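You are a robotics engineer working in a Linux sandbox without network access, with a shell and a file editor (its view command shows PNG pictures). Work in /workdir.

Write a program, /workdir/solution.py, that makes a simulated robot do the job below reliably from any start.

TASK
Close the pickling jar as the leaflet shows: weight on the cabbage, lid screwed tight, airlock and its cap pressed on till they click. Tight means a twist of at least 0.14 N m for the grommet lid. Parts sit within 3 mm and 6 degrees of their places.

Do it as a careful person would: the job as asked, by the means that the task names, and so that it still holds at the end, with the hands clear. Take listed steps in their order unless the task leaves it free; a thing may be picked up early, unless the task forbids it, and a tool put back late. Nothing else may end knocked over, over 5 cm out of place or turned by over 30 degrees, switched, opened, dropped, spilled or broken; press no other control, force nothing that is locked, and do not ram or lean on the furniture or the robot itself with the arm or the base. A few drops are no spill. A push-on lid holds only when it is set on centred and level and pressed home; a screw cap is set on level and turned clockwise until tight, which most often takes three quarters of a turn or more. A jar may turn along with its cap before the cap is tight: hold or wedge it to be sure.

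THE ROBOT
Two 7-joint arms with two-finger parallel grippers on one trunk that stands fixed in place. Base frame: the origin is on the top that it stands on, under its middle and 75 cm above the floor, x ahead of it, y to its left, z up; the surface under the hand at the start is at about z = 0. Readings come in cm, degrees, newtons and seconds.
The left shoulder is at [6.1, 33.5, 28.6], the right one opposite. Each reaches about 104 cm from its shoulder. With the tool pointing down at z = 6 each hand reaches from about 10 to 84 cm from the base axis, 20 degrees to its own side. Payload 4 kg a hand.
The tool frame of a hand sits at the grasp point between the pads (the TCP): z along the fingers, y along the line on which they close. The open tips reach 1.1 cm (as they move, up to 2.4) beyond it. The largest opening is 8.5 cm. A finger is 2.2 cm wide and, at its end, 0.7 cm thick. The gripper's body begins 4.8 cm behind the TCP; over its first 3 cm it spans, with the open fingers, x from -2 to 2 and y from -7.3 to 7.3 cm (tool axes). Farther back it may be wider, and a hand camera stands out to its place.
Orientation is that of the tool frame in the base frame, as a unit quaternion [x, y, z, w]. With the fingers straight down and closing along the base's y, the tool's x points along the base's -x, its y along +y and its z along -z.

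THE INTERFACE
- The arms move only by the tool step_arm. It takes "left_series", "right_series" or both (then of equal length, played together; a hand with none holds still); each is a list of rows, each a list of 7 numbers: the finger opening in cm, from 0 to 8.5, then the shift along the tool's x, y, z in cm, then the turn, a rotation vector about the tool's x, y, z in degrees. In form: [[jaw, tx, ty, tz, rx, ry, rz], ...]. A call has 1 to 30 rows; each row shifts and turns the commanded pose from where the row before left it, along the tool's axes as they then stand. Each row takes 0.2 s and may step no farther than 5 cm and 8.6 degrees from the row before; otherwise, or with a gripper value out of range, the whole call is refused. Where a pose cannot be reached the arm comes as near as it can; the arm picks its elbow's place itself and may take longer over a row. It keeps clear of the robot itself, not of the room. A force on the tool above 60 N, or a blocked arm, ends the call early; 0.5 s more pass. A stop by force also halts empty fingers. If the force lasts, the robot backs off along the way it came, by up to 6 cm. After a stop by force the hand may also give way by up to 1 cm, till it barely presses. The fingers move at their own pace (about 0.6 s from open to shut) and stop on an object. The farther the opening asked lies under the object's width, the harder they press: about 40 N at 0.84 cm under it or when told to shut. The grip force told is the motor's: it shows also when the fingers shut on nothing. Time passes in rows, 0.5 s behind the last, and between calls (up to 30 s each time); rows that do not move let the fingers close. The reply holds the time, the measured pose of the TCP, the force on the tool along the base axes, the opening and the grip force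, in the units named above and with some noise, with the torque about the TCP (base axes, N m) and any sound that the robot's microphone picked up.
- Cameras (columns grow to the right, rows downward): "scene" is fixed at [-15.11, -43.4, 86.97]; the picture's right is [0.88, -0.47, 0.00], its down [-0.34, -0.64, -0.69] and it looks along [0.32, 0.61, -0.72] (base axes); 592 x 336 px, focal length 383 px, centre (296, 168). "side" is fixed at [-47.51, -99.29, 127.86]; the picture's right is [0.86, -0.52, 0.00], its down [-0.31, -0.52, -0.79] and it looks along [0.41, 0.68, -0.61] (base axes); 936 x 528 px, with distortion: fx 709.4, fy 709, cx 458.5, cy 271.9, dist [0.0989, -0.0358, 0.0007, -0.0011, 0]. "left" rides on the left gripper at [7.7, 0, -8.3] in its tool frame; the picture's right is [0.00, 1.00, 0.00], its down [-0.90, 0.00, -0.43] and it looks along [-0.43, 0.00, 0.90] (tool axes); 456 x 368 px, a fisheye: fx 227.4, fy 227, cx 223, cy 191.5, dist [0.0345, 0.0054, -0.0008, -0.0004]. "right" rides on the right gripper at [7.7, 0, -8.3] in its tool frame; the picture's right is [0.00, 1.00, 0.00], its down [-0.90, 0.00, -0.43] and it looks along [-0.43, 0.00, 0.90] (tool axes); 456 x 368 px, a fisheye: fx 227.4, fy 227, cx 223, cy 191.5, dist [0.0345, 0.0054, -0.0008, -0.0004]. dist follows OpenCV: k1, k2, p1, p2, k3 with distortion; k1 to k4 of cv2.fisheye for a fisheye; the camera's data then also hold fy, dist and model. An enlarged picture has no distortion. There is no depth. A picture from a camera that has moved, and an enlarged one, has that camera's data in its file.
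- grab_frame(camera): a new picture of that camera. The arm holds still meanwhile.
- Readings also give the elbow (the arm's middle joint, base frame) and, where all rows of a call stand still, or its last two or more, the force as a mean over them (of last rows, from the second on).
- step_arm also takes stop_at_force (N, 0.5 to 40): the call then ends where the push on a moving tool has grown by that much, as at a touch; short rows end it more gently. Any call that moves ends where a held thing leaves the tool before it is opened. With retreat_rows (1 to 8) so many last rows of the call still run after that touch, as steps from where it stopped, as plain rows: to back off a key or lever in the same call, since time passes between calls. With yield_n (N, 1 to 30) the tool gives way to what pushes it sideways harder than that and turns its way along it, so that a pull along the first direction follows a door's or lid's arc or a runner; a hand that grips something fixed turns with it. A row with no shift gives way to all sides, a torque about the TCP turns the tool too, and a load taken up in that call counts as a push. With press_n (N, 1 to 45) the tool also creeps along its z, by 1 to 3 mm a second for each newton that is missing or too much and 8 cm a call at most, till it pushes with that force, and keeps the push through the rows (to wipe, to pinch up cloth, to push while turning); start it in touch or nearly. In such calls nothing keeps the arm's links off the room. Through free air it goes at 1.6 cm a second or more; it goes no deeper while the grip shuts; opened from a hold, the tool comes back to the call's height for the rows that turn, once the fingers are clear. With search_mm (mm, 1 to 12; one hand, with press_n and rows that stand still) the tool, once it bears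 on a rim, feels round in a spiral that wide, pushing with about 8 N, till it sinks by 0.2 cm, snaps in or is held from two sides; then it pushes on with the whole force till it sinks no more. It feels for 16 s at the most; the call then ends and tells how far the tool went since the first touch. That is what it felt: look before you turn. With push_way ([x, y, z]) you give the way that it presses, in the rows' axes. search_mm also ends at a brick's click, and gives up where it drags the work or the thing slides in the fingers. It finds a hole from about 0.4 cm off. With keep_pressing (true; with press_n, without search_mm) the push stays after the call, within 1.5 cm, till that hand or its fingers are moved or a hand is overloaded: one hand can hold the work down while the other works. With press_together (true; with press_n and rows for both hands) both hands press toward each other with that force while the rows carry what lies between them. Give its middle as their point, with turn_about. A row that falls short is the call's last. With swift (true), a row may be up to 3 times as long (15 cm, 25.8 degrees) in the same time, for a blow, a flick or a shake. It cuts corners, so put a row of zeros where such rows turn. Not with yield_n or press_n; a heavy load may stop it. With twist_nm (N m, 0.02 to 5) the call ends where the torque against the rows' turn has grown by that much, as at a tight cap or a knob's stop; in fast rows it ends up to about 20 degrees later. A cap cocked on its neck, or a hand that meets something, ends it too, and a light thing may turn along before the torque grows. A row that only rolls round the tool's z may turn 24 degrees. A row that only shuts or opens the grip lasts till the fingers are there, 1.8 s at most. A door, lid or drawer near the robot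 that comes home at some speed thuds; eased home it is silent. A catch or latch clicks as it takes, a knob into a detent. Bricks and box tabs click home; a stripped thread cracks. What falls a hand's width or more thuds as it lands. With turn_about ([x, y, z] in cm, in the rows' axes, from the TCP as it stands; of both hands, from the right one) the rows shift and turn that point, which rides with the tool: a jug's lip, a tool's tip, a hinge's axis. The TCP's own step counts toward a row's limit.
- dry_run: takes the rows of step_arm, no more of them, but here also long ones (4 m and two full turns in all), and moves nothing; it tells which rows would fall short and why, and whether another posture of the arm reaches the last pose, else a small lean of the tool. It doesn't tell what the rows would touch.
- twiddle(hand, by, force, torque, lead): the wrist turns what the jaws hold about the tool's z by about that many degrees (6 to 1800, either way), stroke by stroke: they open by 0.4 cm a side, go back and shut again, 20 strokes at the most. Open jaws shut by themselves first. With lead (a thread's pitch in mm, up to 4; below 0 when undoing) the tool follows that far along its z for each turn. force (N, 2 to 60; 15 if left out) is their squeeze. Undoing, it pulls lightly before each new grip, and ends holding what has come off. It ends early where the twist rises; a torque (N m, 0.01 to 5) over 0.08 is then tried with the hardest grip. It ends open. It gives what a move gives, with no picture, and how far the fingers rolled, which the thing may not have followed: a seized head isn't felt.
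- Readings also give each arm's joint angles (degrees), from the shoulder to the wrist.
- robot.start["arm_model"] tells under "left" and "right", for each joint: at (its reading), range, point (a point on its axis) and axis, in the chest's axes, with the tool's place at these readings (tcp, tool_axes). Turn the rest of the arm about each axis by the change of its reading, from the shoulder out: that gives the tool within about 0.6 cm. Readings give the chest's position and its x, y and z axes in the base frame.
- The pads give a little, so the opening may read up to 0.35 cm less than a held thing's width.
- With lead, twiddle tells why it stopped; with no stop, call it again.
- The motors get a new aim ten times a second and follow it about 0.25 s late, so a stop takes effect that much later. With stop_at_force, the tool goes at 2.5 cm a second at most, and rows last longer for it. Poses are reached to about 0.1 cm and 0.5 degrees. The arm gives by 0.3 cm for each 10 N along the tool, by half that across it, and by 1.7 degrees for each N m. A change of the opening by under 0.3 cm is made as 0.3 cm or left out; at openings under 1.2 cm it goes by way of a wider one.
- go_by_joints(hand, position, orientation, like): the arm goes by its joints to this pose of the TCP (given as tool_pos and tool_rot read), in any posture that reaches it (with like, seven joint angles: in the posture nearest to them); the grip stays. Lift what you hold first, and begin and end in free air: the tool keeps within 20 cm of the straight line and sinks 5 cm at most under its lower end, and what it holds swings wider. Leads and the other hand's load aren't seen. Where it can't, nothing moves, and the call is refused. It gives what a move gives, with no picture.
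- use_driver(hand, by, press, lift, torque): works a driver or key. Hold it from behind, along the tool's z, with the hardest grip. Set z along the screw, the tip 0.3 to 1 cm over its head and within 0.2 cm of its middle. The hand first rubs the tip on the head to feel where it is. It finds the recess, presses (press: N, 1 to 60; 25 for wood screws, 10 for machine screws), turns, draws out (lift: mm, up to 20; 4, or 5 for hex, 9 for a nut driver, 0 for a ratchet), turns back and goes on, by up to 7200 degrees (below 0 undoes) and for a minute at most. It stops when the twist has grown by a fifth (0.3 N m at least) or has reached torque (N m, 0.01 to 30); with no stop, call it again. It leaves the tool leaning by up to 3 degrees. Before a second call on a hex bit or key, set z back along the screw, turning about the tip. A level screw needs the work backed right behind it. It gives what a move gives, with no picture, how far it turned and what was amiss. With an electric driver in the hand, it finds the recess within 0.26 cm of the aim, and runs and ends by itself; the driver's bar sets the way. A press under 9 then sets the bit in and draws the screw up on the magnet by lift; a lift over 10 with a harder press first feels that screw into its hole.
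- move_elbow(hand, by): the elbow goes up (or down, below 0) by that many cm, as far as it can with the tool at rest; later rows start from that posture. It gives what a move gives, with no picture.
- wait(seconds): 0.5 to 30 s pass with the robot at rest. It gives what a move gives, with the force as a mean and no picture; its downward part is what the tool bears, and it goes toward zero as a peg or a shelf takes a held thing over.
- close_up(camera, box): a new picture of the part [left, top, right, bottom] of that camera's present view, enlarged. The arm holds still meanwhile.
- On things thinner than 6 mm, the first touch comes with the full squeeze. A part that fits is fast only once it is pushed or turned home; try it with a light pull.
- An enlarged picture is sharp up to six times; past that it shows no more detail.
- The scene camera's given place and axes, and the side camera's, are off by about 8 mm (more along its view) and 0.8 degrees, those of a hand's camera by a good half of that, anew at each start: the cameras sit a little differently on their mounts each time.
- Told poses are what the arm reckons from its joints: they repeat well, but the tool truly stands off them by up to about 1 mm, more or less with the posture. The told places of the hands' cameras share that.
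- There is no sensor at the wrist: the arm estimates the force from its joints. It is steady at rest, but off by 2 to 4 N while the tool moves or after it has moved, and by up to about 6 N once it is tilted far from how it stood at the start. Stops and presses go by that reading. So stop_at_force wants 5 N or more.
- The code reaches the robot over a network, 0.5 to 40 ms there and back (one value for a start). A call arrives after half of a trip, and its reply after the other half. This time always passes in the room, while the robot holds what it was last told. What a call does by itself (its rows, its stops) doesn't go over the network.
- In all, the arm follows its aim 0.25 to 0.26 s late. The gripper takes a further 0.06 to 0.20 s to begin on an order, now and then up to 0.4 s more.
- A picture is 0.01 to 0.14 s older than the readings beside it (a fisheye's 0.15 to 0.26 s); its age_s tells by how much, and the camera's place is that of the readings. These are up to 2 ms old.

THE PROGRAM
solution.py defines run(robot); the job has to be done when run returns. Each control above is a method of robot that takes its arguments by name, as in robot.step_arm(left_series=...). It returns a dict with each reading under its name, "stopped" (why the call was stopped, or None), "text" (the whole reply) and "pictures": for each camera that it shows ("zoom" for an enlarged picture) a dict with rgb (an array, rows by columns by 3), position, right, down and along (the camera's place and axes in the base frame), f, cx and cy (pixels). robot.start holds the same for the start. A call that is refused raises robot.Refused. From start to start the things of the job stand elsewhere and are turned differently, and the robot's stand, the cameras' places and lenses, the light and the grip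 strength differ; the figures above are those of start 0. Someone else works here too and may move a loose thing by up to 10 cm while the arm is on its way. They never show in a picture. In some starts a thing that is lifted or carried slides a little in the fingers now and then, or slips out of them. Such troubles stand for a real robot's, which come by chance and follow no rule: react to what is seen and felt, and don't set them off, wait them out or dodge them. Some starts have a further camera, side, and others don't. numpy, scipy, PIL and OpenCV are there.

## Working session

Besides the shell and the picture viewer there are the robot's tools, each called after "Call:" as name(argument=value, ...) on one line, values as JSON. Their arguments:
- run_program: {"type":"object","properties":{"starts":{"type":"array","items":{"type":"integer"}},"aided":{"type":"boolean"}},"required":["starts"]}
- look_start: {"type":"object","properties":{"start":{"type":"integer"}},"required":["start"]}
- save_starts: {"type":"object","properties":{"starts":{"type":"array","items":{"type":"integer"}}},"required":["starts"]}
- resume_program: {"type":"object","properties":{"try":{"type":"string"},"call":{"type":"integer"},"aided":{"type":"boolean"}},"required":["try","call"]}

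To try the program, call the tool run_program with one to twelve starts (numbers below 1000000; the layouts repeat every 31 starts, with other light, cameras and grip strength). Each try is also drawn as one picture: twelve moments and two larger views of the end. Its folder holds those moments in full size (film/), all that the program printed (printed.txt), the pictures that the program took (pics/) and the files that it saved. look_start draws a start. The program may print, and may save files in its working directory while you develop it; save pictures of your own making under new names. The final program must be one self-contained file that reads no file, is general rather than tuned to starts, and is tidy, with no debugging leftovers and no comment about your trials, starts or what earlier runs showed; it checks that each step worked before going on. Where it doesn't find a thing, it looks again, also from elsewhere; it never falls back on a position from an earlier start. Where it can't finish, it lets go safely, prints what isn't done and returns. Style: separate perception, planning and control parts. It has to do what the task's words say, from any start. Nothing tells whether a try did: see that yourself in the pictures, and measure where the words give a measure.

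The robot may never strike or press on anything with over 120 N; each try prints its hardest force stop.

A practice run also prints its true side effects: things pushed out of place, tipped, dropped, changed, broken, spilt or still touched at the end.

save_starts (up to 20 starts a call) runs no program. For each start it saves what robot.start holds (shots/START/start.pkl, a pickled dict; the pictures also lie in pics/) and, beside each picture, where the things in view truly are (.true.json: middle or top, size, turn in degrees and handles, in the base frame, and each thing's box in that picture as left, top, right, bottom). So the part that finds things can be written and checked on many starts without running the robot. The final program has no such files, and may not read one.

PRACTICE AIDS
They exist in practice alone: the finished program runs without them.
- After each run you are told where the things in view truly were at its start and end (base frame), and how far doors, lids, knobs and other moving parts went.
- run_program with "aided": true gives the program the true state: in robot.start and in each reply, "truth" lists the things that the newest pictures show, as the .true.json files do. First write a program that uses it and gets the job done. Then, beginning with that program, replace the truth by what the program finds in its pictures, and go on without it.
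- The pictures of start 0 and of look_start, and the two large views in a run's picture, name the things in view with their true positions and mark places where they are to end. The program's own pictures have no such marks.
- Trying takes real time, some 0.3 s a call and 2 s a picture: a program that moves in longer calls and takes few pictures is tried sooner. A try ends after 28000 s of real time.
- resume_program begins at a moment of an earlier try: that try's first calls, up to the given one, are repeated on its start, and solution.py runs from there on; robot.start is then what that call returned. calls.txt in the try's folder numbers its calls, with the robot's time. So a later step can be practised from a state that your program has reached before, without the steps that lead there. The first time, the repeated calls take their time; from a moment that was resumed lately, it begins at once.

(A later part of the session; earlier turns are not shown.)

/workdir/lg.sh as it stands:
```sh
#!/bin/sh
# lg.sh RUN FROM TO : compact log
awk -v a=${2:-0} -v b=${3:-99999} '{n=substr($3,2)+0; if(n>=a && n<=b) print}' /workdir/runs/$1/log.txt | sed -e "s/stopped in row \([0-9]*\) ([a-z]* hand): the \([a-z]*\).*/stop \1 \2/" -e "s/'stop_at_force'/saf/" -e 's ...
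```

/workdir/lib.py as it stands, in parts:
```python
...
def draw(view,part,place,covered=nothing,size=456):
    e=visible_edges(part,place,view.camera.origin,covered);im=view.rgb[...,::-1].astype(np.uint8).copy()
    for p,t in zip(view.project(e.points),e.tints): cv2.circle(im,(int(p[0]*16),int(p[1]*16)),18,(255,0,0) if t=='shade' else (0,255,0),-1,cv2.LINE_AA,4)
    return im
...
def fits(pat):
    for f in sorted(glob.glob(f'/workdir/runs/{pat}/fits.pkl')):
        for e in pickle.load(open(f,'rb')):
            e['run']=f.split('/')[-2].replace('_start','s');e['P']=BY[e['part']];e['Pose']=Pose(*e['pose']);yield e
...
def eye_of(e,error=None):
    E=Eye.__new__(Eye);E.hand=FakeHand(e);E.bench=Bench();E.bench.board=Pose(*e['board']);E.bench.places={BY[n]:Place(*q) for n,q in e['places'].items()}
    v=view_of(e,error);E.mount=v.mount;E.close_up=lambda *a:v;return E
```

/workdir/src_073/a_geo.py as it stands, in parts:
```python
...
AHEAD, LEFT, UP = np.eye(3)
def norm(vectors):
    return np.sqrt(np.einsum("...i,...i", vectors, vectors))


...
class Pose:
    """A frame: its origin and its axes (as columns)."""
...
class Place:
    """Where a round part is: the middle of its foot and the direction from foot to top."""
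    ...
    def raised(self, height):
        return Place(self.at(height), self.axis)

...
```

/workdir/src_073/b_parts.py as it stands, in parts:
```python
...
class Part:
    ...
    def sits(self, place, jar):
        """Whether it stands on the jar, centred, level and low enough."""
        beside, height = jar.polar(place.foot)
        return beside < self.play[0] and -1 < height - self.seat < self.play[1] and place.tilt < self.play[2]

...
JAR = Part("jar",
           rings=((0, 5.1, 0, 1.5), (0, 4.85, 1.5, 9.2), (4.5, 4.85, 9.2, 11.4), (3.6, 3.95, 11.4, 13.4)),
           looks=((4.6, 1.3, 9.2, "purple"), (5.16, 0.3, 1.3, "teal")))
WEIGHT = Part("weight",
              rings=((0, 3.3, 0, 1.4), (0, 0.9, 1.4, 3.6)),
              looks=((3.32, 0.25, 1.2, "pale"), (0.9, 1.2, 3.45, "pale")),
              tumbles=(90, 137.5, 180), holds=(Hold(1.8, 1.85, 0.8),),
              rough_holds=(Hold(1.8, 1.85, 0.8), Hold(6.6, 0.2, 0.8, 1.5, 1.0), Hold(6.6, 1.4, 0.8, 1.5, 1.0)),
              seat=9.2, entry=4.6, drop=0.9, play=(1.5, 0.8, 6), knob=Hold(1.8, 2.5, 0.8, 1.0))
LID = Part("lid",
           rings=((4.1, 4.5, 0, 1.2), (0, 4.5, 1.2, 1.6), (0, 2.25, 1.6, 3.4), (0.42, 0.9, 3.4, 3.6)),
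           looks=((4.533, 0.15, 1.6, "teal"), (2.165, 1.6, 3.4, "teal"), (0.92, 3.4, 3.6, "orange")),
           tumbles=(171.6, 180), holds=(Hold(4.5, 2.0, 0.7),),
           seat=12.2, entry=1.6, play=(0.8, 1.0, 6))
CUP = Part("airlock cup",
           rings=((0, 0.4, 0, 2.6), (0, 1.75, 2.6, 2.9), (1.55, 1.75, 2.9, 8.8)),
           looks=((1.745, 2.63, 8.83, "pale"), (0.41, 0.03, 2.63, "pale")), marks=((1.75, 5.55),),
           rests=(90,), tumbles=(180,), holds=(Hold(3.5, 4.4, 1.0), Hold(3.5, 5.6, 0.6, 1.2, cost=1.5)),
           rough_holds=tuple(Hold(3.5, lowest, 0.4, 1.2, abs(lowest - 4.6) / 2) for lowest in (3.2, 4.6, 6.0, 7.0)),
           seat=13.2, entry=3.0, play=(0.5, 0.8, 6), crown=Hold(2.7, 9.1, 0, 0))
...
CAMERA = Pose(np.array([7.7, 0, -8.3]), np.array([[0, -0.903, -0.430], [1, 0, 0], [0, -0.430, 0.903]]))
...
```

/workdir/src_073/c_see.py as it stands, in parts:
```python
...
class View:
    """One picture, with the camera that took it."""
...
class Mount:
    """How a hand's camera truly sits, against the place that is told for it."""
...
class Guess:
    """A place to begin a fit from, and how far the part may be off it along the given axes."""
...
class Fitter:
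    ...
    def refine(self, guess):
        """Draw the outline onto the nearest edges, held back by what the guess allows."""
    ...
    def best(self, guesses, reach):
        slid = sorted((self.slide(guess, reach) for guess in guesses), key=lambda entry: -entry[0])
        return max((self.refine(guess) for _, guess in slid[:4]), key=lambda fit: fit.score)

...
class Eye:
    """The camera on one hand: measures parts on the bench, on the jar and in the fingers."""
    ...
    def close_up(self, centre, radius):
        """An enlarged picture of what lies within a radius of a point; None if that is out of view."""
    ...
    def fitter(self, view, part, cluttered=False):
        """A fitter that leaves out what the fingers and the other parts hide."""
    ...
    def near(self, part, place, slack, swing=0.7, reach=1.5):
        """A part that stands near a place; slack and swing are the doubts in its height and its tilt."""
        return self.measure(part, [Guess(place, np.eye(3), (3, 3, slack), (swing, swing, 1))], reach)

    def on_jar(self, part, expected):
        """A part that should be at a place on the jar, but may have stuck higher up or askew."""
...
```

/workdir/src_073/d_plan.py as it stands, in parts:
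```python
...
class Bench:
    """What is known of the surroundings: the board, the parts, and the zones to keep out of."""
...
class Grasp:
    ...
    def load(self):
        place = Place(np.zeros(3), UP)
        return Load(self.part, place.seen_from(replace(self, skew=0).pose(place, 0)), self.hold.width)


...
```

```bash
cd /workdir; grep -n "STEP" runs/074_start1245/log.txt; ./lg.sh 074_start1245 180 335 200
```

```text
1:   0.0    0 #0 STEP prepare
27: 162.8  167 #76 STEP weight
59: 235.1  268 #136 STEP screw_on
109: 376.6  511 #216 STEP airlock cup
193: 634.0  865 #352 STEP float bell
215: 688.1  936 #390 STEP vent cap
239: 739.4 1021 #429 STEP leave
 297.1 353 #182 step 12 {saf: 6.0} [26.85, -32.37, 18.12] F [0.8, -0.8, 0.0] T 0.14 w 6.47 
 298.4 355 #183 grip right lid 4.51 [ 26.8 -32.34 18.14]
 299.9 359 #184 step 5 {'press_n': 20} [26.84, -32.34, 17.96] F [-7.0, 1.3, 19.5] T 0.1 w 4.44 
 306.3 374 #185 step 29 {'press_n': 20, 'twist_nm': 0.45} [26.87, -32.47, 17.8] F [-7.1, -3.3, 22.1] T 0.14 w 4.44 
 309.2 380 #186 step 12 {'press_n': 3} [26.86, -32.45, 17.8] F [-2.5, -3.3, 4.5] T 0.15 w 4.44 
 315.0 385 #188 stroke twist 0.00 lid z 13.75
 315.9 386 #189 step 2 {saf: 6.0} [26.81, -32.33, 18.01] F [1.1, -1.2, -0.3] T 0.14 w 6.47 
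 317.2 388 #190 grip right lid 4.55 [ 26.84 -32.34 18.02]
 318.7 390 #191 step 5 {'press_n': 20} [26.86, -32.34, 17.74] F [-0.8, -0.5, 17.5] T 0.16 w 4.48 
 325.0 409 #192 step 29 {'press_n': 20, 'twist_nm': 0.45} [26.85, -32.47, 17.54] F [-4.0, 2.5, 20.1] T 0.11 w 4.48 
 327.9 417 #193 step 12 {'press_n': 3} [26.85, -32.48, 17.55] F [-0.2, 2.5, 3.3] T 0.09 w 4.48 
 334.0 424 #195 stroke twist 0.02 lid z 13.59
 334.9 425 #196 step 2 {saf: 6.0} [26.83, -32.36, 17.79] F [-0.6, -1.3, -0.8] T 0.09 w 6.47 
 336.2 427 #197 grip right lid 4.55 [ 26.84 -32.41 17.78]
 337.7 431 #198 step 5 {'press_n': 20} [26.87, -32.39, 17.57] F [-5.2, -1.0, 17.2] T 0.15 w 4.51 
 344.0 451 #199 step 29 {'press_n': 20, 'twist_nm': 0.45} [26.89, -32.43, 17.29] F [-4.9, -1.7, 20.8] T 0.11 w 4.48 
 346.9 459 #200 step 12 {'press_n': 3} [26.88, -32.43, 17.29] F [-0.5, -1.9, 3.3] T 0.1 w 4.48 
 352.5 466 #202 stroke twist 0.00 lid z 13.43
 353.6 467 #203 step 3 {saf: 6.0} [26.83, -32.43, 17.72] F [0.7, -1.9, 0.1] T 0.14 w 6.47 
 354.9 470 #204 grip right lid 4.55 [ 26.87 -32.45 17.75]
 356.4 475 #205 step 5 {'press_n': 20} [26.87, -32.44, 17.72] F [-0.9, -2.9, 19.3] T 0.18 w 4.55 
 361.0 488 #206 step 29 {'press_n': 20, 'twist_nm': 0.45} [26.9, -32.38, 17.22] F [0.2, 0.0, 0.6] T 0.1 w 4.48 ['stop 19 torque
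 362.3 492 #207 step 4 {'press_n': 20} [26.95, -32.37, 17.11] F [-3.7, -1.7, 21.6] T 0.87 w 4.51 
 365.2 499 #208 step 12 {'press_n': 3} [26.92, -32.35, 17.12] F [0.3, -1.0, 1.0] T 0.39 w 4.51 
 366.5 501 #209 stroke twist 0.81 lid z 13.33
 376.6 511 #216 fit see lid q0.99 s0.87 [ 26.92 -32.37 13.31] t0.1 err [ 0.02 -0.07 0.01] true tilt 0 offjar [0. 0.] r [0, -14, 1, 123, 0, 71, 46]
 376.6 511 #216 checked lid [0. 0. 0.]
 376.6 511 #216 STEP airlock cup
 376.6 514 #216 pickups airlock cup deliveries 3s [('left', 3.5, 99, 0, 9.8), ('left', 3.5, 99, 0, 10.0), ('left', 3.5, 107, 0, 11.9)]
 406.1 542 #223 fit see lid q1.00 s0.84 [ 26.76 -31.79 13.85] t0.1 err [-0.14 0.51 0.55] true tilt 0 offjar [0. 0.] l [76, 48, -4, 43, 14, 80, 128]
 411.7 548 #229 fit see lid q1.00 s0.84 [ 26.42 -31.99 13.92] t0.1 err [-0.48 0.31 0.62] true tilt 0 offjar [0. 0.] l [81, 36, 4, 42, 18, 99, 102]
 422.7 561 #234 fit see lid q1.00 s0.79 [ 26.84 -32.83 14.04] t0.1 err [-0.06 -0.53 0.74] true tilt 0 offjar [0. 0.] l [73, 40, 0, 57, 0, 83, -46]
 429.0 568 #240 fit see lid q1.00 s0.83 [ 26.99 -32.89 14.05] t0.2 err [ 0.08 -0.58 0.75] true tilt 0 offjar [0. 0.] l [83, 36, 2, 52, 14, 90, -84]
 434.9 574 #246 fit see lid q1.00 s0.80 [ 27.48 -32.26 13.93] t0.1 err [0.58 0.03 0.63] true tilt 0 offjar [0. 0.] l [69, 42, -2, 53, -17, 76, -115]
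 434.9 574 #246 calib [-0.41 -0.17 0.7 -0.17 -0.21 0.34] [0.04 0.02 0.04 0.03 0.03]
 441.7 582 #252 fit see lid q1.00 s0.78 [ 26.85 -32.38 13.32] t0.2 err [-0.06 -0.08 0.02] true tilt 0 offjar [0. 0.] l [78, 41, 0, 51, 0, 87, -78]
 453.9 594 #260 fit see airlock cup q0.94 s0.74 [ 21.66 -13.57 2.87] t90.4 err [-0.05 0.04 0.04] true tilt 91 l [69, 37, -3, 93, -1, 43, 22]
 459.1 599 #263 step 13 {saf: 6.0} [21.44, -18.75, 4.14] F [-0.7, 1.2, 1.0] T -0.03 w 5.53 
 460.9 602 #264 grip left airlock cup 3.36 [ 21.43 -18.73 4.13]
 461.6 604 #265 move err [-0.03 -0.01 0. ]
 462.6 606 #266 move err [ 0.03 0.02 -0.01]
 464.0 608 #267 move err [-0.02 0. -0.01]
 465.0 611 #269 fit held airlock cup q0.97 s0.85 [ 30.23 -16.4 8.74] t90.3 err [-0. 0.21 -0.18] true tilt 91 l [62, 45, -3, 80, -2, 48, 30]
 465.0 611 #269 viewpoint lid 0.0s None
 468.0 616 #271 REFUSED go_by_joints it found no way there; nothing moved
 472.9 624 #272 swing with load True
 472.9 624 #273 REFUSED go_by_joints it found no way there; nothing moved
 472.9 624 #274 REFUSED go_by_joints it found no way there; nothing moved
 472.9 624 #274 swing with load False
 472.9 624 #274 swing with load False
 472.9 624 #274 swing with load False
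 482.1 640 #275 swing with load True
 482.1 640 #276 REFUSED go_by_joints it found no way there; nothing moved
 487.6 649 #277 swing with load True
 487.6 649 #278 REFUSED go_by_joints it found no way there; nothing moved
 490.5 654 #279 swing with load True
 490.5 654 #280 REFUSED go_by_joints it found no way there; nothing moved
 490.5 654 #280 swing with load False
 490.5 654 #280 swing with load False
 490.5 654 #280 swing with load False
 490.5 654 #280 enter failed [ 25.78 -31.44 24.14]
 490.5 654 #280 TROUBLE the arm cannot bring the airlock cup to the jar
 490.5 654 #280 viewpoint lid 0.0s None
 490.5 657 #281 REFUSED go_by_joints it found no way there; nothing moved
 495.5 663 #282 swing with load True
 495.5 664 #283 REFUSED go_by_joints it found no way there; nothing moved
 498.0 668 #284 swing with load True
 500.4 673 #285 swing with load True
 500.4 673 #285 swing with load True
 500.4 673 #285 swing with load True
 501.9 676 #287 move err [ 0.01 -0.05 -0.01]
 502.9 679 #289 fit see lid q1.00 s0.83 [ 26.83 -32.31 13.31] t0.1 err [-0.07 -0.01 0.01] true tilt 0 offjar [0. 0.] l [76, 41, -1, 52, 0, 87, 13]
 512.5 693 #291 swing with load True
 512.5 693 #292 REFUSED go_by_joints it found no way there; nothing moved
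 518.0 701 #293 swing with load True
 518.0 701 #294 REFUSED go_by_joints it found no way there; nothing moved
 521.0 705 #295 swing with load True
 521.0 705 #296 REFUSED go_by_joints it found no way there; nothing moved
 521.0 705 #296 swing with load False
 521.0 705 #296 swing with load False
 521.0 705 #296 swing with load False
 521.0 705 #296 enter failed [ 25.78 -31.44 24.14]
 521.0 705 #296 TROUBLE the arm cannot bring the airlock cup to the jar
 531.0 721 #297 swing with load True
 533.7 725 #299 move err [-0.09 -0.09 0.12]
 538.8 733 #300 step 23 {saf: 6.0} [34.3, -16.55, 3.89] F [-0.5, -0.4, -0.4] T 0.02 w 3.36 
 550.9 748 #308 fit see airlock cup q0.99 s0.84 [ 29.31 -17.13 2.82] t89.6 err [-0.09 -0.02 -0.05] true tilt 90 l [61, 36, -1, 83, 1, 60, -17]
 550.9 750 #308 pickups airlock cup deliveries 3s [('right', 3.5, 81, 0, 5.9), ('right', 3.5, 81, 0, 6.3), ('right', 3.5, 73, 0, 7.4)]
 568.5 767 #315 fit see lid q1.00 s0.86 [ 26.91 -32.34 13.31] t0.1 err [ 0.01 -0.04 0.01] true tilt 0 offjar [0. 0.] r [-4, -13, -1, 125, -1, 68, -132]
 580.1 778 #322 fit see airlock cup q0.98 s0.76 [ 29.39 -17.15 2.88] t90.5 err [-0.01 -0.04 -0.05] true tilt 90 r [27, 18, -1, 121, -5, 48, -25]
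 585.6 783 #325 step 12 {saf: 6.0} [35.3, -17.26, 4.2] F [0.9, -1.1, 0.5] T 0.16 w 5.53 
 586.9 784 #326 grip right airlock cup 3.46 [ 35.3 -17.25 4.19]
 587.7 786 #327 move err [0.02 0.02 0.02]
 588.7 787 #328 move err [-0.01 0.02 0.08]
 589.7 790 #330 fit held airlock cup q0.97 s0.82 [ 26.85 -21.4 4.84] t90.1 err [-0.05 -0.05 -0.06] true tilt 90 r [19, 30, -1, 125, -5, 34, -15]
 589.7 790 #330 viewpoint lid 0.1s None
 595.8 801 #332 move err [-0.1 0.09 -0.01]
 596.5 802 #333 move err [-0. -0.03 -0.05]
 597.5 805 #335 fit held airlock cup q1.00 s0.89 [ 26.86 -32.32 18.77] t0.8 err [ 0.01 0. -0.13] true tilt 1 offjar [0. 0.] r [70, 48, 31, 113, 24, 92, -149]
```

```bash
cd /workdir; grep calib runs/074_start1245/log.txt; cat lib.py; ls runs/073_start1245/pics | sed -n 1,200p | tr '\n' ' ' | cut -c1-3000; sed -n 300,325p runs/073_start1245/calls.txt | cut -c1-260
```

```text
 140.4  136 #57   calib [-0.39  0.35  1.25  0.19 -0.02  0.2 ] [0.02 0.02 0.02 0.04 0.06]
 434.9  574 #246   calib [-0.41 -0.17  0.7  -0.17 -0.21  0.34] [0.04 0.02 0.04 0.03 0.03]
import os
os.environ['OMP_NUM_THREADS']=os.environ['OPENBLAS_NUM_THREADS']='1'
exec(compile(''.join(open('/workdir/src/'+f).read() for f in('a_geo.py','b_parts.py','c_see.py','d_plan.py')),'all','exec'))
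from dview import load
from mont import mont
import time,sys,pickle,re
np.set_printoptions(precision=2,suppress=True,linewidth=170)
NAMES={JAR:'pickling jar',WEIGHT:'pickle weight',LID:'grommet lid',CUP:'airlock cup',BELL:'float bell',CAP:'vent cap'}
BYNAME={n:p for p,n in NAMES.items()}
nothing=lambda p:np.zeros(len(p),bool)
def draw(view,part,place,covered=nothing,size=456):
    e=visible_edges(part,place,view.camera.origin,covered);im=view.rgb[...,::-1].astype(np.uint8).copy()
    for p,t in zip(view.project(e.points),e.tints): cv2.circle(im,(int(p[0]*16),int(p[1]*16)),18,(255,0,0) if t=='shade' else (0,255,0),-1,cv2.LINE_AA,4)
    return im
import glob
BY={p.name:p for p in PARTS}
def fits(pat):
    for f in sorted(glob.glob(f'/workdir/runs/{pat}/fits.pkl')):
        for e in pickle.load(open(f,'rb')):
            e['run']=f.split('/')[-2].replace('_start','s');e['P']=BY[e['part']];e['Pose']=Pose(*e['pose']);yield e
def view_of(e,error=None):
    m=Mount();m.error=e['error'] if error is None else error;m.known=e['known'];o,A=e['told']
    return View(dict(rgb=cv2.imdecode(e['rgb'],1),position=o,right=A[:,0],down=A[:,1],along=A[:,2],f=e['focal'][0],fy=e['focal'][1],cx=e['centre'][0]+.5,cy=e['centre'][1]+.5),m)
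class FakeHand:
    def rest(s): pass
    def __init__(s,e):
        s.side=e['side'];s.pose=e['Pose'];s.width=e['width'];l=e['load'];s.load=l and Load(BY[l[0]],Place(l[1],l[2]),l[3])
def eye_of(e,error=None):
    E=Eye.__new__(Eye);E.hand=FakeHand(e);E.bench=Bench();E.bench.board=Pose(*e['board']);E.bench.places={BY[n]:Place(*q) for n,q in e['places'].items()}
    v=view_of(e,error);E.mount=v.mount;E.close_up=lambda *a:v;return E
000_left.json 000_left.png 000_right.json 000_right.png 000_scene.json 000_scene.png 000_side.json 000_side.png 007_right.json 007_right.png 011_right.json 011_right.png 015_right.json 015_right.png 019_right.json 019_right.png 022_right.json 022_right.png 026_right.json 026_right.png 027_zoom.json 027_zoom.png 028_zoom.json 028_zoom.png 029_zoom.json 029_zoom.png 030_zoom.json 030_zoom.png 031_zoom.json 031_zoom.png 032_zoom.json 032_zoom.png 033_zoom.json 033_zoom.png 034_zoom.json 034_zoom.png 035_zoom.json 035_zoom.png 041_zoom.json 041_zoom.png 049_zoom.json 049_zoom.png 056_zoom.json 056_zoom.png 063_zoom.json 063_zoom.png 070_zoom.json 070_zoom.png 075_right.json 075_right.png 076_zoom.json 076_zoom.png 077_zoom.json 077_zoom.png 078_zoom.json 078_zoom.png 079_zoom.json 079_zoom.png 080_zoom.json 080_zoom.png 081_zoom.json 081_zoom.png 082_zoom.json 082_zoom.png 083_zoom.json 083_zoom.png 089_zoom.json 089_zoom.png 098_zoom.json 098_zoom.png 107_zoom.json 107_zoom.png 111_zoom.json 111_zoom.png 116_zoom.json 116_zoom.png 117_zoom.json 117_zoom.png 128_zoom.json 128_zoom.png 129_zoom.json 129_zoom.png 137_zoom.json 137_zoom.png 146_zoom.json 146_zoom.png 150_zoom.json 150_zoom.png 154_zoom.json 154_zoom.png 155_zoom.json 155_zoom.png 167_zoom.json 167_zoom.png 175_zoom.json 175_zoom.png 216_zoom.json 216_zoom.png 225_zoom.json 225_zoom.png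 231_zoom.json 231_zoom.png 236_zoom.json 236_zoom.png 243_zoom.json 243_zoom.png 249_zoom.json 249_zoom.png 255_zoom.json 255_zoom.png 264_zoom.json 264_zoom.png 273_zoom.json 273_zoom.png 297_zoom.json 297_zoom.png 318_zoom.json 318_zoom.png 326_zoom.json 326_zoom.png 333_zoom.json 333_zoom.png 341_zoom.json 341_zoom.png 349_zoom.json 349_zoom.png 350_zoom.json 350_zoom.png 367_zoom.json 367_zoom.png 368_zoom.json 368_zoom.png 369_zoom.json 369_zoom.png 376_zoom.json 376_zoom.png 377_zoom.json 377_zoom.png 382_zoom.json 382_zoom.png 383_zoom.json 383_zoom.png 391_zoom.json 391_zoom.png 402_zoom.json 402_zoom.png 403_zoom.json 403_zoom.png 409_zoom.json 409_zoom.png 420_zoom.json 420_zoom.png 421_zoom.json 421_zoom.png 428_zoom.json 428_zoom.png 445_zoom.json 445_zoom.png 446_zoom.json 446_zoom.png 451_zoom.json 451_zoom.png 452_zoom.json 452_zoom.png 
300 591.6 s wait
301 591.6 s close_up
302 591.8 s close_up
303 592.7 s step_arm
304 594.7 s step_arm
305 595.8 s step_arm
306 599.4 s step_arm
307 601.1 s step_arm
308 602.8 s step_arm
309 604.5 s step_arm
310 607.4 s step_arm
311 608.5 s step_arm
312 609.9 s step_arm
313 611.4 s step_arm
314 621.6 s go_by_joints
315 621.6 s dry_run
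316 622.7 s step_arm
317 623.7 s wait
318 623.7 s close_up
319 623.9 s close_up
320 624.0 s close_up
321 625.3 s step_arm
322 627.3 s step_arm
323 629.1 s go_by_joints
324 629.1 s dry_run
325 629.8 s step_arm
```

```bash
cd /workdir; cat > t30.py <<'E'
from lib import *
import json
from PIL import Image
def pic(n):
    j=json.load(open(f'runs/073_start1245/pics/{n}_zoom.json'));j=dict(j);j['rgb']=np.array(Image.open(f'runs/073_start1245/pics/{n}_zoom.png').convert('RGB'));return j
print({k:v for k,v in pic(368).items() if k!='rgb'})
E
python3 t30.py
```

```text
{'position': [31.27, -36.69, 40.82], 'right': [-0.7075, -0.7068, -0.002], 'down': [-0.6405, 0.6398, 0.4248], 'along': [-0.2988, 0.3019, -0.9053], 'f': 611.6, 'cx': 214.8, 'cy': 364.7, 'age_s': 0.216}
```

```bash
cd /workdir; cat > t30.py <<'E'
from lib import *
import json
from PIL import Image
def pic(n):
    j=json.load(open(f'runs/073_start1245/pics/{n}_zoom.json'));j=dict(j);j['rgb']=np.array(Image.open(f'runs/073_start1245/pics/{n}_zoom.png').convert('RGB'));return j
m=Mount();m.error=np.array([-0.39,0.35,1.25,0.19,-0.02,0.2]);m.known=True
V={n:View(pic(n),m) for n in (367,368,369)}
v=V[367]
pose=Pose(np.zeros(3),v.told.axes@CAMERA.axes.T);pose=Pose(v.told.origin-pose.axes@CAMERA.origin,pose.axes)
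class H: 
    side='right';width=4.5;load=None
    def rest(s):pass
H.pose=pose
E=Eye.__new__(Eye);E.hand=H();E.bench=Bench();E.mount=m
jar=Place(np.array([26.9,-32.3,1.1]),UP)
E.bench.places={JAR:jar,WEIGHT:jar.raised(WEIGHT.seat),LID:jar.raised(LID.seat),CUP:jar.raised(CUP.seat)}
ims=[]
E.close_up=lambda *a:V[367]
f=E.near(LID,E.bench.places[LID],0.05);print('lid',f.quality,f.score,f.place.foot,f.place.tilt);ims.append(draw(f.view,LID,f.place,E.fitter(f.view,LID).covered))
for p in list(E.bench.places): E.bench.places[p]=Place(np.array([*f.place.foot[:2],E.bench.places[p].foot[2]]),UP)
exp=E.bench.places[CUP]
E.close_up=lambda *a:V[368]
f=E.near(CUP,exp,0.05,0.7);print('cup',f.quality,f.score,f.place.foot,f.place.tilt);ims.append(draw(f.view,CUP,f.place,E.fitter(f.view,CUP).covered))
it=iter([V[368],V[369]]);E.close_up=lambda *a:next(it)
f=E.on_jar(CUP,exp);print('cup',f.quality,f.score,f.place.foot,f.place.tilt,CUP.sits(f.place,E.bench.places[JAR]));ims.append(draw(f.view,CUP,f.place,E.fitter(f.view,CUP).covered))
cv2.imwrite('v/t30.png',np.hstack([cv2.resize(i,(int(i.shape[1]*600/i.shape[0]),600)) for i in ims]))
E
python3 t30.py
```

```text
lid 1.0 0.9061732770849896 [ 26.85 -32.24  13.3 ] 0.21327235823626414
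cup 0.38230764071146645 0.19231660774138318 [ 25.89 -31.41  14.3 ] 0.1363390416998646
cup 1.0 0.8364238894863365 [ 25.4  -29.79  14.36] 18.387203122428577 False
```

View /workdir/v/t30.png

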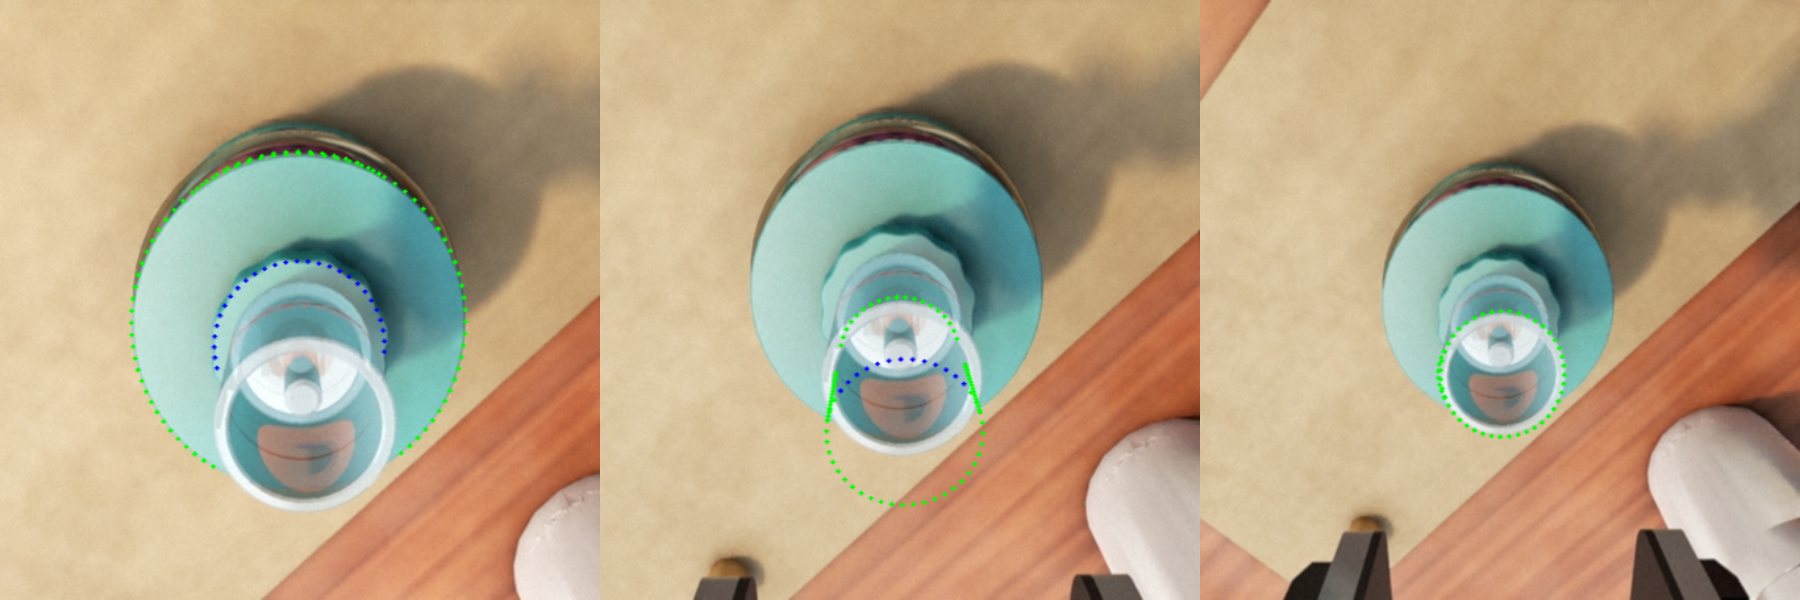

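```bash
cd /workdir; cat >> t30.py <<'E'
for cl in (False,True):
    F=E.fitter(V[368],CUP,cl)
    f=F.refine(Guess(exp,np.eye(3),(3,3,0.05),(.7,.7,1)));print('unslid',cl,f.quality,f.score,f.place.foot-exp.foot,f.place.tilt)
    f=F.best([Guess(exp,np.eye(3),(3,3,0.05),(.7,.7,1))],1.5);print('slid',cl,f.quality,f.score,f.place.foot-exp.foot,f.place.tilt)
E
python3 t30.py; cat > t31.py <<'E'
from lib import *
R=[]
for pat in ('05*','06*','07*'):
  for e in fits(pat):
    if e['tag']=='see' and e['P'] is CUP and 'airlock cup' in e['places'] and e['places']['airlock cup'][0][2]>12 and 'lid' in e['seated'] and e['known'] and not e['load']:
        E=eye_of(e);v=E.close_up();exp=E.bench.places[JAR].raised(CUP.seat);g=Guess(exp,np.eye(3),(3,3,0.05),(.7,.7,1))
        row=[]
        for cl in (False,True):
            F=E.fitter(v,CUP,cl)
            for f in (F.refine(g),F.best([g],1.5)): row+=[f.quality,f.score,norm(f.place.foot-exp.foot)]
        R.append(row)
        if min(row[0::3])<.88 or max(row[2::3])>.2: print(e['run'],e['n'],np.array(row),e['fit'][2].round(2),e['truth'] and e['truth']['centre'])
R=np.array(R);print(len(R));print(np.percentile(R,[0,5,50,95,100],axis=0))
E
timeout 550 python3 t31.py
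```

```text
lid 1.0 0.9061732770849896 [ 26.85 -32.24  13.3 ] 0.21327235823626414
cup 0.38230764071146645 0.19231660774138318 [ 25.89 -31.41  14.3 ] 0.1363390416998646
cup 1.0 0.8364238894863365 [ 25.4  -29.79  14.36] 18.387203122428577 False
unslid False 0.9326754283905029 0.8423931050875283 [-0.09 -0.   -0.01] 0.43101605416678845
slid False 0.38230764071146645 0.19231660774138318 [-0.95  0.83  0.  ] 0.1363390416998646
unslid True 0.9835635960102082 0.911585461604877 [-0.03 -0.   -0.01] 0.08716732305742447
slid True 0.7443723337990897 0.4049421897397229 [ 0.44 -0.29  0.01] 1.0827363836137287
052s100 338 [1.   0.98 0.04 1.   0.98 0.04 1.   0.98 0.04 0.59 0.35 0.53] 1.0 [22.2, 2.2, 18.8]
052s104 307 [0.64 0.54 0.14 0.63 0.5  0.21 0.98 0.81 0.1  0.98 0.81 0.11] 0.63 [27.2, -32.9, 18.8]
052s104 308 [0.6  0.53 0.13 0.45 0.3  0.59 0.97 0.82 0.11 0.97 0.8  0.11] 0.93 [27.2, -32.9, 18.8]
052s106 271 [0.47 0.35 0.59 0.36 0.23 0.82 0.62 0.42 0.59 0.57 0.43 0.6 ] 0.36 [20.9, -18.7, 2.9]
052s106 272 [0.51 0.34 0.58 0.51 0.34 1.74 0.64 0.39 0.59 0.64 0.39 0.59] 0.68 [20.9, -18.7, 2.9]
060s129 285 [0.87 0.76 0.12 0.87 0.76 0.12 0.87 0.76 0.12 0.87 0.76 0.12] 0.87 [26.9, -32.1, 21.1]
060s129 392 [0.86 0.74 0.1  0.86 0.74 0.1  0.87 0.74 0.1  0.87 0.74 0.1 ] 0.86 [26.8, -32.1, 21.1]
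060s129 409 [0.85 0.72 0.02 0.85 0.72 0.02 0.83 0.72 0.03 0.83 0.72 0.03] 0.84 [26.8, -32.1, 21.1]
060s129 426 [0.82 0.7  0.07 0.82 0.7  0.07 0.82 0.71 0.07 0.82 0.71 0.07] 0.82 [26.8, -32.1, 21.1]
063s134 279 [0.92 0.83 0.07 0.92 0.83 0.07 0.99 0.9  0.06 0.6  0.32 0.53] 0.92 [27.1, -23.4, 18.8]
064s135 259 [0.82 0.77 0.1  0.82 0.77 0.1  0.9  0.85 0.09 0.61 0.37 0.36] 0.82 [27.1, -32.9, 18.8]
064s135 282 [0.97 0.87 0.08 0.97 0.87 0.08 0.97 0.88 0.08 0.69 0.36 0.51] 0.97 [27.1, -32.9, 18.7]
123
[[0.47 0.34 0.01 0.36 0.23 0.01 0.62 0.39 0.01 0.57 0.32 0.01]
 [0.85 0.72 0.02 0.85 0.72 0.02 0.9  0.76 0.02 0.82 0.68 0.02]
 [1.   0.95 0.05 1.   0.95 0.05 1.   0.95 0.05 1.   0.95 0.05]
 [1.   0.97 0.13 1.   0.97 0.13 1.   0.97 0.12 1.   0.97 0.18]
 [1.   0.98 0.59 1.   0.98 1.74 1.   0.98 0.59 1.   0.98 0.6 ]]
```

```bash
cd /workdir; cat ed.py; cat src/dev_x7.py src/dev_drop.py; sed -n 1,546p src/d_plan.py | grep -n "def \|^[A-Z_]* =" 
```

```text
def sub(f,a,b):
    f='src/'+f if '/' not in f else f
    s=open(f).read(); assert s.count(a)==1,(f,a,s.count(a)); open(f,'w').write(s.replace(a,b))

# ---- dev: force centring of the weight, stop after the lid
OFF_CENTRE[WEIGHT]=0.0
def _stop(s,part): 
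    _log('STOP');s.withdraw();raise SystemExit
Job.click_on=_stop

# ---- dev: let go of each part once in mid-carry
_D=set();_rr=Hand.run_rows;_rng=np.random.default_rng()
def _drop(s,rows,**o):
    if s.load and not o and len(rows)>=9 and s.load.part not in _D and s.load.part not in _S['job'].seated and s.tries>=1:
        p=s.load.part;_D.add(p);k=int(_rng.integers(len(rows)//3,len(rows)));s.jaw=min(s.width+1.2,OPEN);s.load=None
        _rr(s,rows[:k]+[[s.jaw,*r[1:]] for r in rows[k:k+3]]);_log('DROPPED',p.name,s.pose.origin)
        raise Trouble('dropped '+p.name)
    return _rr(s,rows,**o)
Hand.run_rows=_drop
6:TRAVEL_HEIGHT = 33.0    # hand and load stay above this while the arm goes by its joints
7:MEETING = (38.0, 0.0, 47.0)     # in front of the robot and above everything on the table
14:    def __init__(self, start, side):
28:    def forward(self, joints):
37:    def stretch(self, pose):
40:    def reaches(self, pose):
43:    def climb(self, pose, rise):
53:    def postures(self, pose, swivel):
73:    def _bearing(way, sign):
76:    def slack(self, joints):
79:    def follow(self, poses):
101:    def drift(self, poses):
111:    def balls(self, joints):
121:    def __init__(self, board=None, places=()):
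125:    def without(self, part):
128:    def floor(self, point):
133:    def floor_distance(self, points):
137:    def fixture_distance(self, points):
155:    def clearance(self, balls, apart_from=None, floor=True):
168:def placed_balls(poses, balls):
172:def body_balls(width, load=None):
177:def lowest_point(pose, width, load):
182:def filled_in(poses, length=2.5):
186:def over(start, goal):
212:    def span(self):
218:    def opening(self):
222:    def height(self):
228:    def bite(self):
233:    def pose(self, place, azimuth):
239:    def load(self):
247:    def __init__(self, bench):
252:    def cheapest(self, options, check, count=1):
265:    def route(self, arm, poses, width, load=None, wanted=1.0, beyond=()):
287:    def arm_keeps_clear(self, arm, poses):
295:    def way_in(self, arm, start, width, load):
309:    def crossings(self, route, start, width, load):
319:    def by_carry(self, joints, routes):
324:        def carry(route):
332:    def deliveries(self, arm, load):
339:        def check(azimuth):
350:    def set_downs(self, arm, load, count=1, below=None):
374:    def meetings(self, arm, load, count=1, giving=True):
385:    def pickups(self, arms, part, holds, skews, onward, count=3):
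389:        def check(option):
415:    def to_the_jar(self, arms, part):
419:    def into_the_open(self, arms, part):
429:    def rakes(self, arms, part):
435:        def check(option):
464:    def cramp(self, part, spot):
469:    def fits_round(self, grasp, start, pose):
476:    def viewpoint(self, arm, part, choices, width, load=None, distance=22.0, then=()):
486:        def check(pose):
516:    def from_above(self, arms, part, hold, sweeps=(0,), tilts=(0, 5, 10, 20, 30), azimuths=range(0, 360, 30)):
520:        def check(option):
531:    def regrips(self, arms, part, offset):
541:    def swing_is_clear(self, arm, goal, width, load):
```

```bash
cd /workdir; grep -l "does not click" runs/*/printed.txt; grep -h "Trouble" runs/0[5-7]*/printed.txt | sort | uniq -c | sort -rn
```

```text
runs/023_start47/printed.txt
runs/060_start129/printed.txt
runs/062_start129/printed.txt
     22 Trouble: the airlock cup is not quite where it was seen
     18 Trouble: the right hand did not get where it was sent
     15 Trouble: the weight is not quite where it was seen
     13 Trouble: the fingers did not close on the weight
     12 Trouble: the lid is not quite where it was seen
     11 Trouble: not to be seen: float bell
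     10 Trouble: the lid is no longer in the fingers
     10 Trouble: the airlock cup does not click
      9 Trouble: the vent cap is not quite where it was seen
      8 Trouble: the weight is no longer in the fingers
      8 Trouble: the fingers did not close on the lid
      8 Trouble: the arm cannot bring the airlock cup to the jar
      7 Trouble: the fingers did not close on the airlock cup
      6 Trouble: the weight does not stay in the middle
      6 Trouble: the float bell is not quite where it was seen
      3 Trouble: the float bell is no longer in the fingers
      3 Trouble: the airlock cup is no longer in the fingers
      3 Trouble: the airlock cup does not sit in its place
      3 Trouble: the airlock cup did not come to sit in its place
      2 Trouble: the fingers did not close on the vent cap
      2 Trouble: the arm cannot bring the float bell to the jar
      2 Trouble: the airlock cup has slid in the fingers
      1 Trouble: there is no room to put the lid down
      1 Trouble: the lid on the jar is not to be seen
      1 Trouble: the fingers met something on the way to the lid
      1 Trouble: the fingers met something on the way to the airlock cup
      1 Trouble: the fingers did not close on the float bell
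```

```bash
cd /workdir; cat runs/062_start129/printed.txt; cat runs/060_start129/printed.txt | head; ls -d runs/*_start129; grep -n "STEP\|TROUBLE" runs/062_start129/log.txt | head -20
```

```text
Trouble: the airlock cup does not click
True
Trouble: the float bell is not quite where it was seen
True
Trouble: the vent cap is not quite where it was seen
True
Trouble: the airlock cup is not quite where it was seen
Trouble: the fingers did not close on the airlock cup
Trouble: the airlock cup is not quite where it was seen
Trouble: the airlock cup does not click
Trouble: the airlock cup does not click
Trouble: the airlock cup does not click
Trouble: the airlock cup does not click
Trouble: the airlock cup does not click
Trouble: the airlock cup does not click
Trouble: the airlock cup does not click
runs/060_start129
runs/062_start129
1:   0.0  541 #0 STEP airlock cup
30: 639.0  695 #68 TROUBLE the airlock cup does not click
81: 807.9  977 #159 STEP float bell
84: 819.8  993 #166 TROUBLE the float bell is not quite where it was seen
104: 870.1 1067 #200 STEP vent cap
107: 879.8 1081 #206 TROUBLE the vent cap is not quite where it was seen
131: 932.5 1186 #244 STEP leave
```

```bash
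cd /workdir; ./lg.sh 062_start129 0 70 190; cat src/dev_res.py
```

```text
 0.0 541 #0 STEP airlock cup
 542.4 555 #6 fit see lid q1.00 s0.80 [ 26.81 -32.07 13.32] t0.3 err [0.02 0.14 0.02] true tilt 0 offjar [0. 0.] r [2, -15, 2, 116, 1, 79, 44]
 542.4 557 #7 fit see airlock cup q1.00 s0.97 [ 26.9 -31.91 14.32] t0.3 err [ 0.01 0.2 -2.38] true tilt 180 offjar [0.1 0.1] r [2, -15, 2, 116, 1, 79, 44]
 542.4 557 #7 checked airlock cup [0.1 0.17 0. ]
 542.4 557 #7 PRESS_HOME
 542.4 557 #7 from_above 0s [('right', 0, 0, 0.5), ('right', 0, 0, 0.6), ('right', 0, 0, 0.7)]
 554.6 570 #14 fit see lid q1.00 s0.91 [ 26.79 -32.13 13.31] t0.1 err [-0.01 0.07 0.01] true tilt 0 offjar [0. 0.] r [13, -13, -3, 127, 0, 67, -76]
 561.9 578 #17 step 22 {saf: 6.0} [26.82, -32.04, 25.23] F [0.5, -1.1, 5.8] T 0.23 w 2.72 
 572.6 592 #24 fit see lid q1.00 s0.81 [ 26.82 -32.07 13.32] t0.3 err [0.03 0.14 0.02] true tilt 0 offjar [0. 0.] r [2, -15, 2, 116, 1, 80, 44]
 572.6 593 #25 fit see airlock cup q1.00 s0.97 [ 26.91 -31.92 14.32] t0.3 err [ 0.02 0.2 -2.38] true tilt 180 offjar [0.1 0.1] r [2, -15, 2, 116, 1, 80, 44]
 572.6 593 #25 checked airlock cup [0.1 0.17 0. ]
 572.6 593 #25 PRESS_HOME
 572.6 593 #25 from_above 0s [('right', 0, 0, 0.5), ('right', 0, 0, 0.6), ('right', 0, 0, 0.7)]
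 583.3 606 #31 fit see lid q1.00 s0.90 [ 26.79 -32.11 13.3 ] t0.1 err [-0.01 0.09 0. ] true tilt 0 offjar [0. 0.] r [13, -13, -2, 127, -1, 67, -75]
 590.8 616 #34 step 22 {saf: 6.0} [26.88, -32.02, 25.23] F [0.0, 0.0, 1.3] T 0.22 w 2.72 ['stop 22 force
 591.7 619 #35 step 2 {saf: 6.0} [26.82, -32.05, 25.22] F [-0.2, 1.8, 5.8] T 0.23 w 2.75 
 602.5 632 #42 fit see lid q1.00 s0.80 [ 26.82 -32.07 13.31] t0.3 err [0.02 0.14 0.01] true tilt 0 offjar [0. 0.] r [2, -16, 2, 116, 0, 79, 45]
 602.5 634 #43 fit see airlock cup q1.00 s0.96 [ 26.85 -31.94 14.31] t0.3 err [ 0.06 0.18 -2.39] true tilt 180 offjar [0. 0.1] r [2, -16, 2, 116, 0, 79, 45]
 602.5 634 #43 checked airlock cup [0.05 0.14 0. ]
 602.5 636 #43 pickups airlock cup set_downs 2s [('right', 3.5, 0, 0, 11.8), ('right', 3.5, 0, 0, 11.8), ('right', 3.5, 0, 0, 11.8)]
 611.6 647 #50 fit see lid q1.00 s0.92 [ 26.84 -32.06 13.31] t0.1 err [0.04 0.15 0.01] true tilt 0 offjar [0. 0.] r [-9, -14, 2, 127, 1, 67, 71]
 616.6 652 #53 step 12 {saf: 6.0} [26.81, -32.05, 21.24] F [1.0, -1.6, 1.9] T 0.19 w 4.73 
 617.9 656 #54 grip right airlock cup 3.49 [ 26.79 -32.05 21.25]
 618.6 657 #55 move err [-0.01 0.02 0.04]
 619.6 659 #56 move err [ 0.07 -0.01 -0.02]
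 620.5 661 #57 move err [ 0.03 0.05 -0.02]
 624.6 671 #59 move err [-0.06 -0.03 -0. ]
 629.5 682 #60 step 22 {saf: 6.0} [33.14, -16.0, 7.76] F [-0.5, -0.1, 1.3] T 0.17 w 3.49 
 639.0 695 #68 fit see airlock cup q1.00 s0.89 [ 33.11 -15.94 9.9 ] t179.8 err [-0.08 0.16 0. ] true tilt 180 r [11, 10, -23, 121, 5, 50, 8]
 639.0 695 #68 TROUBLE the airlock cup does not click
 641.6 718 #69 pickups airlock cup deliveries 20s []
 641.6 725 #69 pickups airlock cup turn over 7s [('right', 3.5, 150, 0, 15.8), ('right', 3.5, 150, 0, 15.9), ('right', 3.5, 150, 0, 16.0)]

# ---- resume harness: rebuild a Job from a logged fit entry
def resumed(robot,start,runname,call):
    import pickle
    now=robot.start;ERR=pickle.load(open('/workdir/v/err.pkl','rb'))
    class R:
        Refused=robot.Refused
        def __getattr__(s,n): return getattr(robot,n)
    R.start={**pickle.load(open(f'/workdir/shots/{start}/start.pkl','rb')),**{k:v for k,v in now.items() if k!='pictures'}}
    J=Job(_R(R()));_S['job']=J;BY={p.name:p for p in PARTS}
    es=[e for e in pickle.load(open(f'/workdir/runs/{runname}/fits.pkl','rb')) if e['n']<=call];e=es[-1]
    J.bench.board=Pose(*e['board']);J.places.update({BY[n]:Place(*q) for n,q in e['places'].items()});J.seated.update(BY[n] for n in e['seated'])
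    for h in (J.right,J.left):
        h.jaw=round(h.width,1) if h.width<8.4 else OPEN;h.arm.joints=h.reading('joint angles');mine=[x for x in es if x['side']==h.side and x['known']]
        if mine: h.eye.mount.error=ERR.get((runname.replace('_start','s'),h.side),mine[-1]['error']);h.eye.mount.known=True
        h.parked=h.side!=e['side']
    if e['load']:
        h=J.right if e['side']=='right' else J.left;l=e['load'];h.load=Load(BY[l[0]],Place(l[1],l[2]),l[3]);h.jaw=max(l[3]-1,0)
    return J
```

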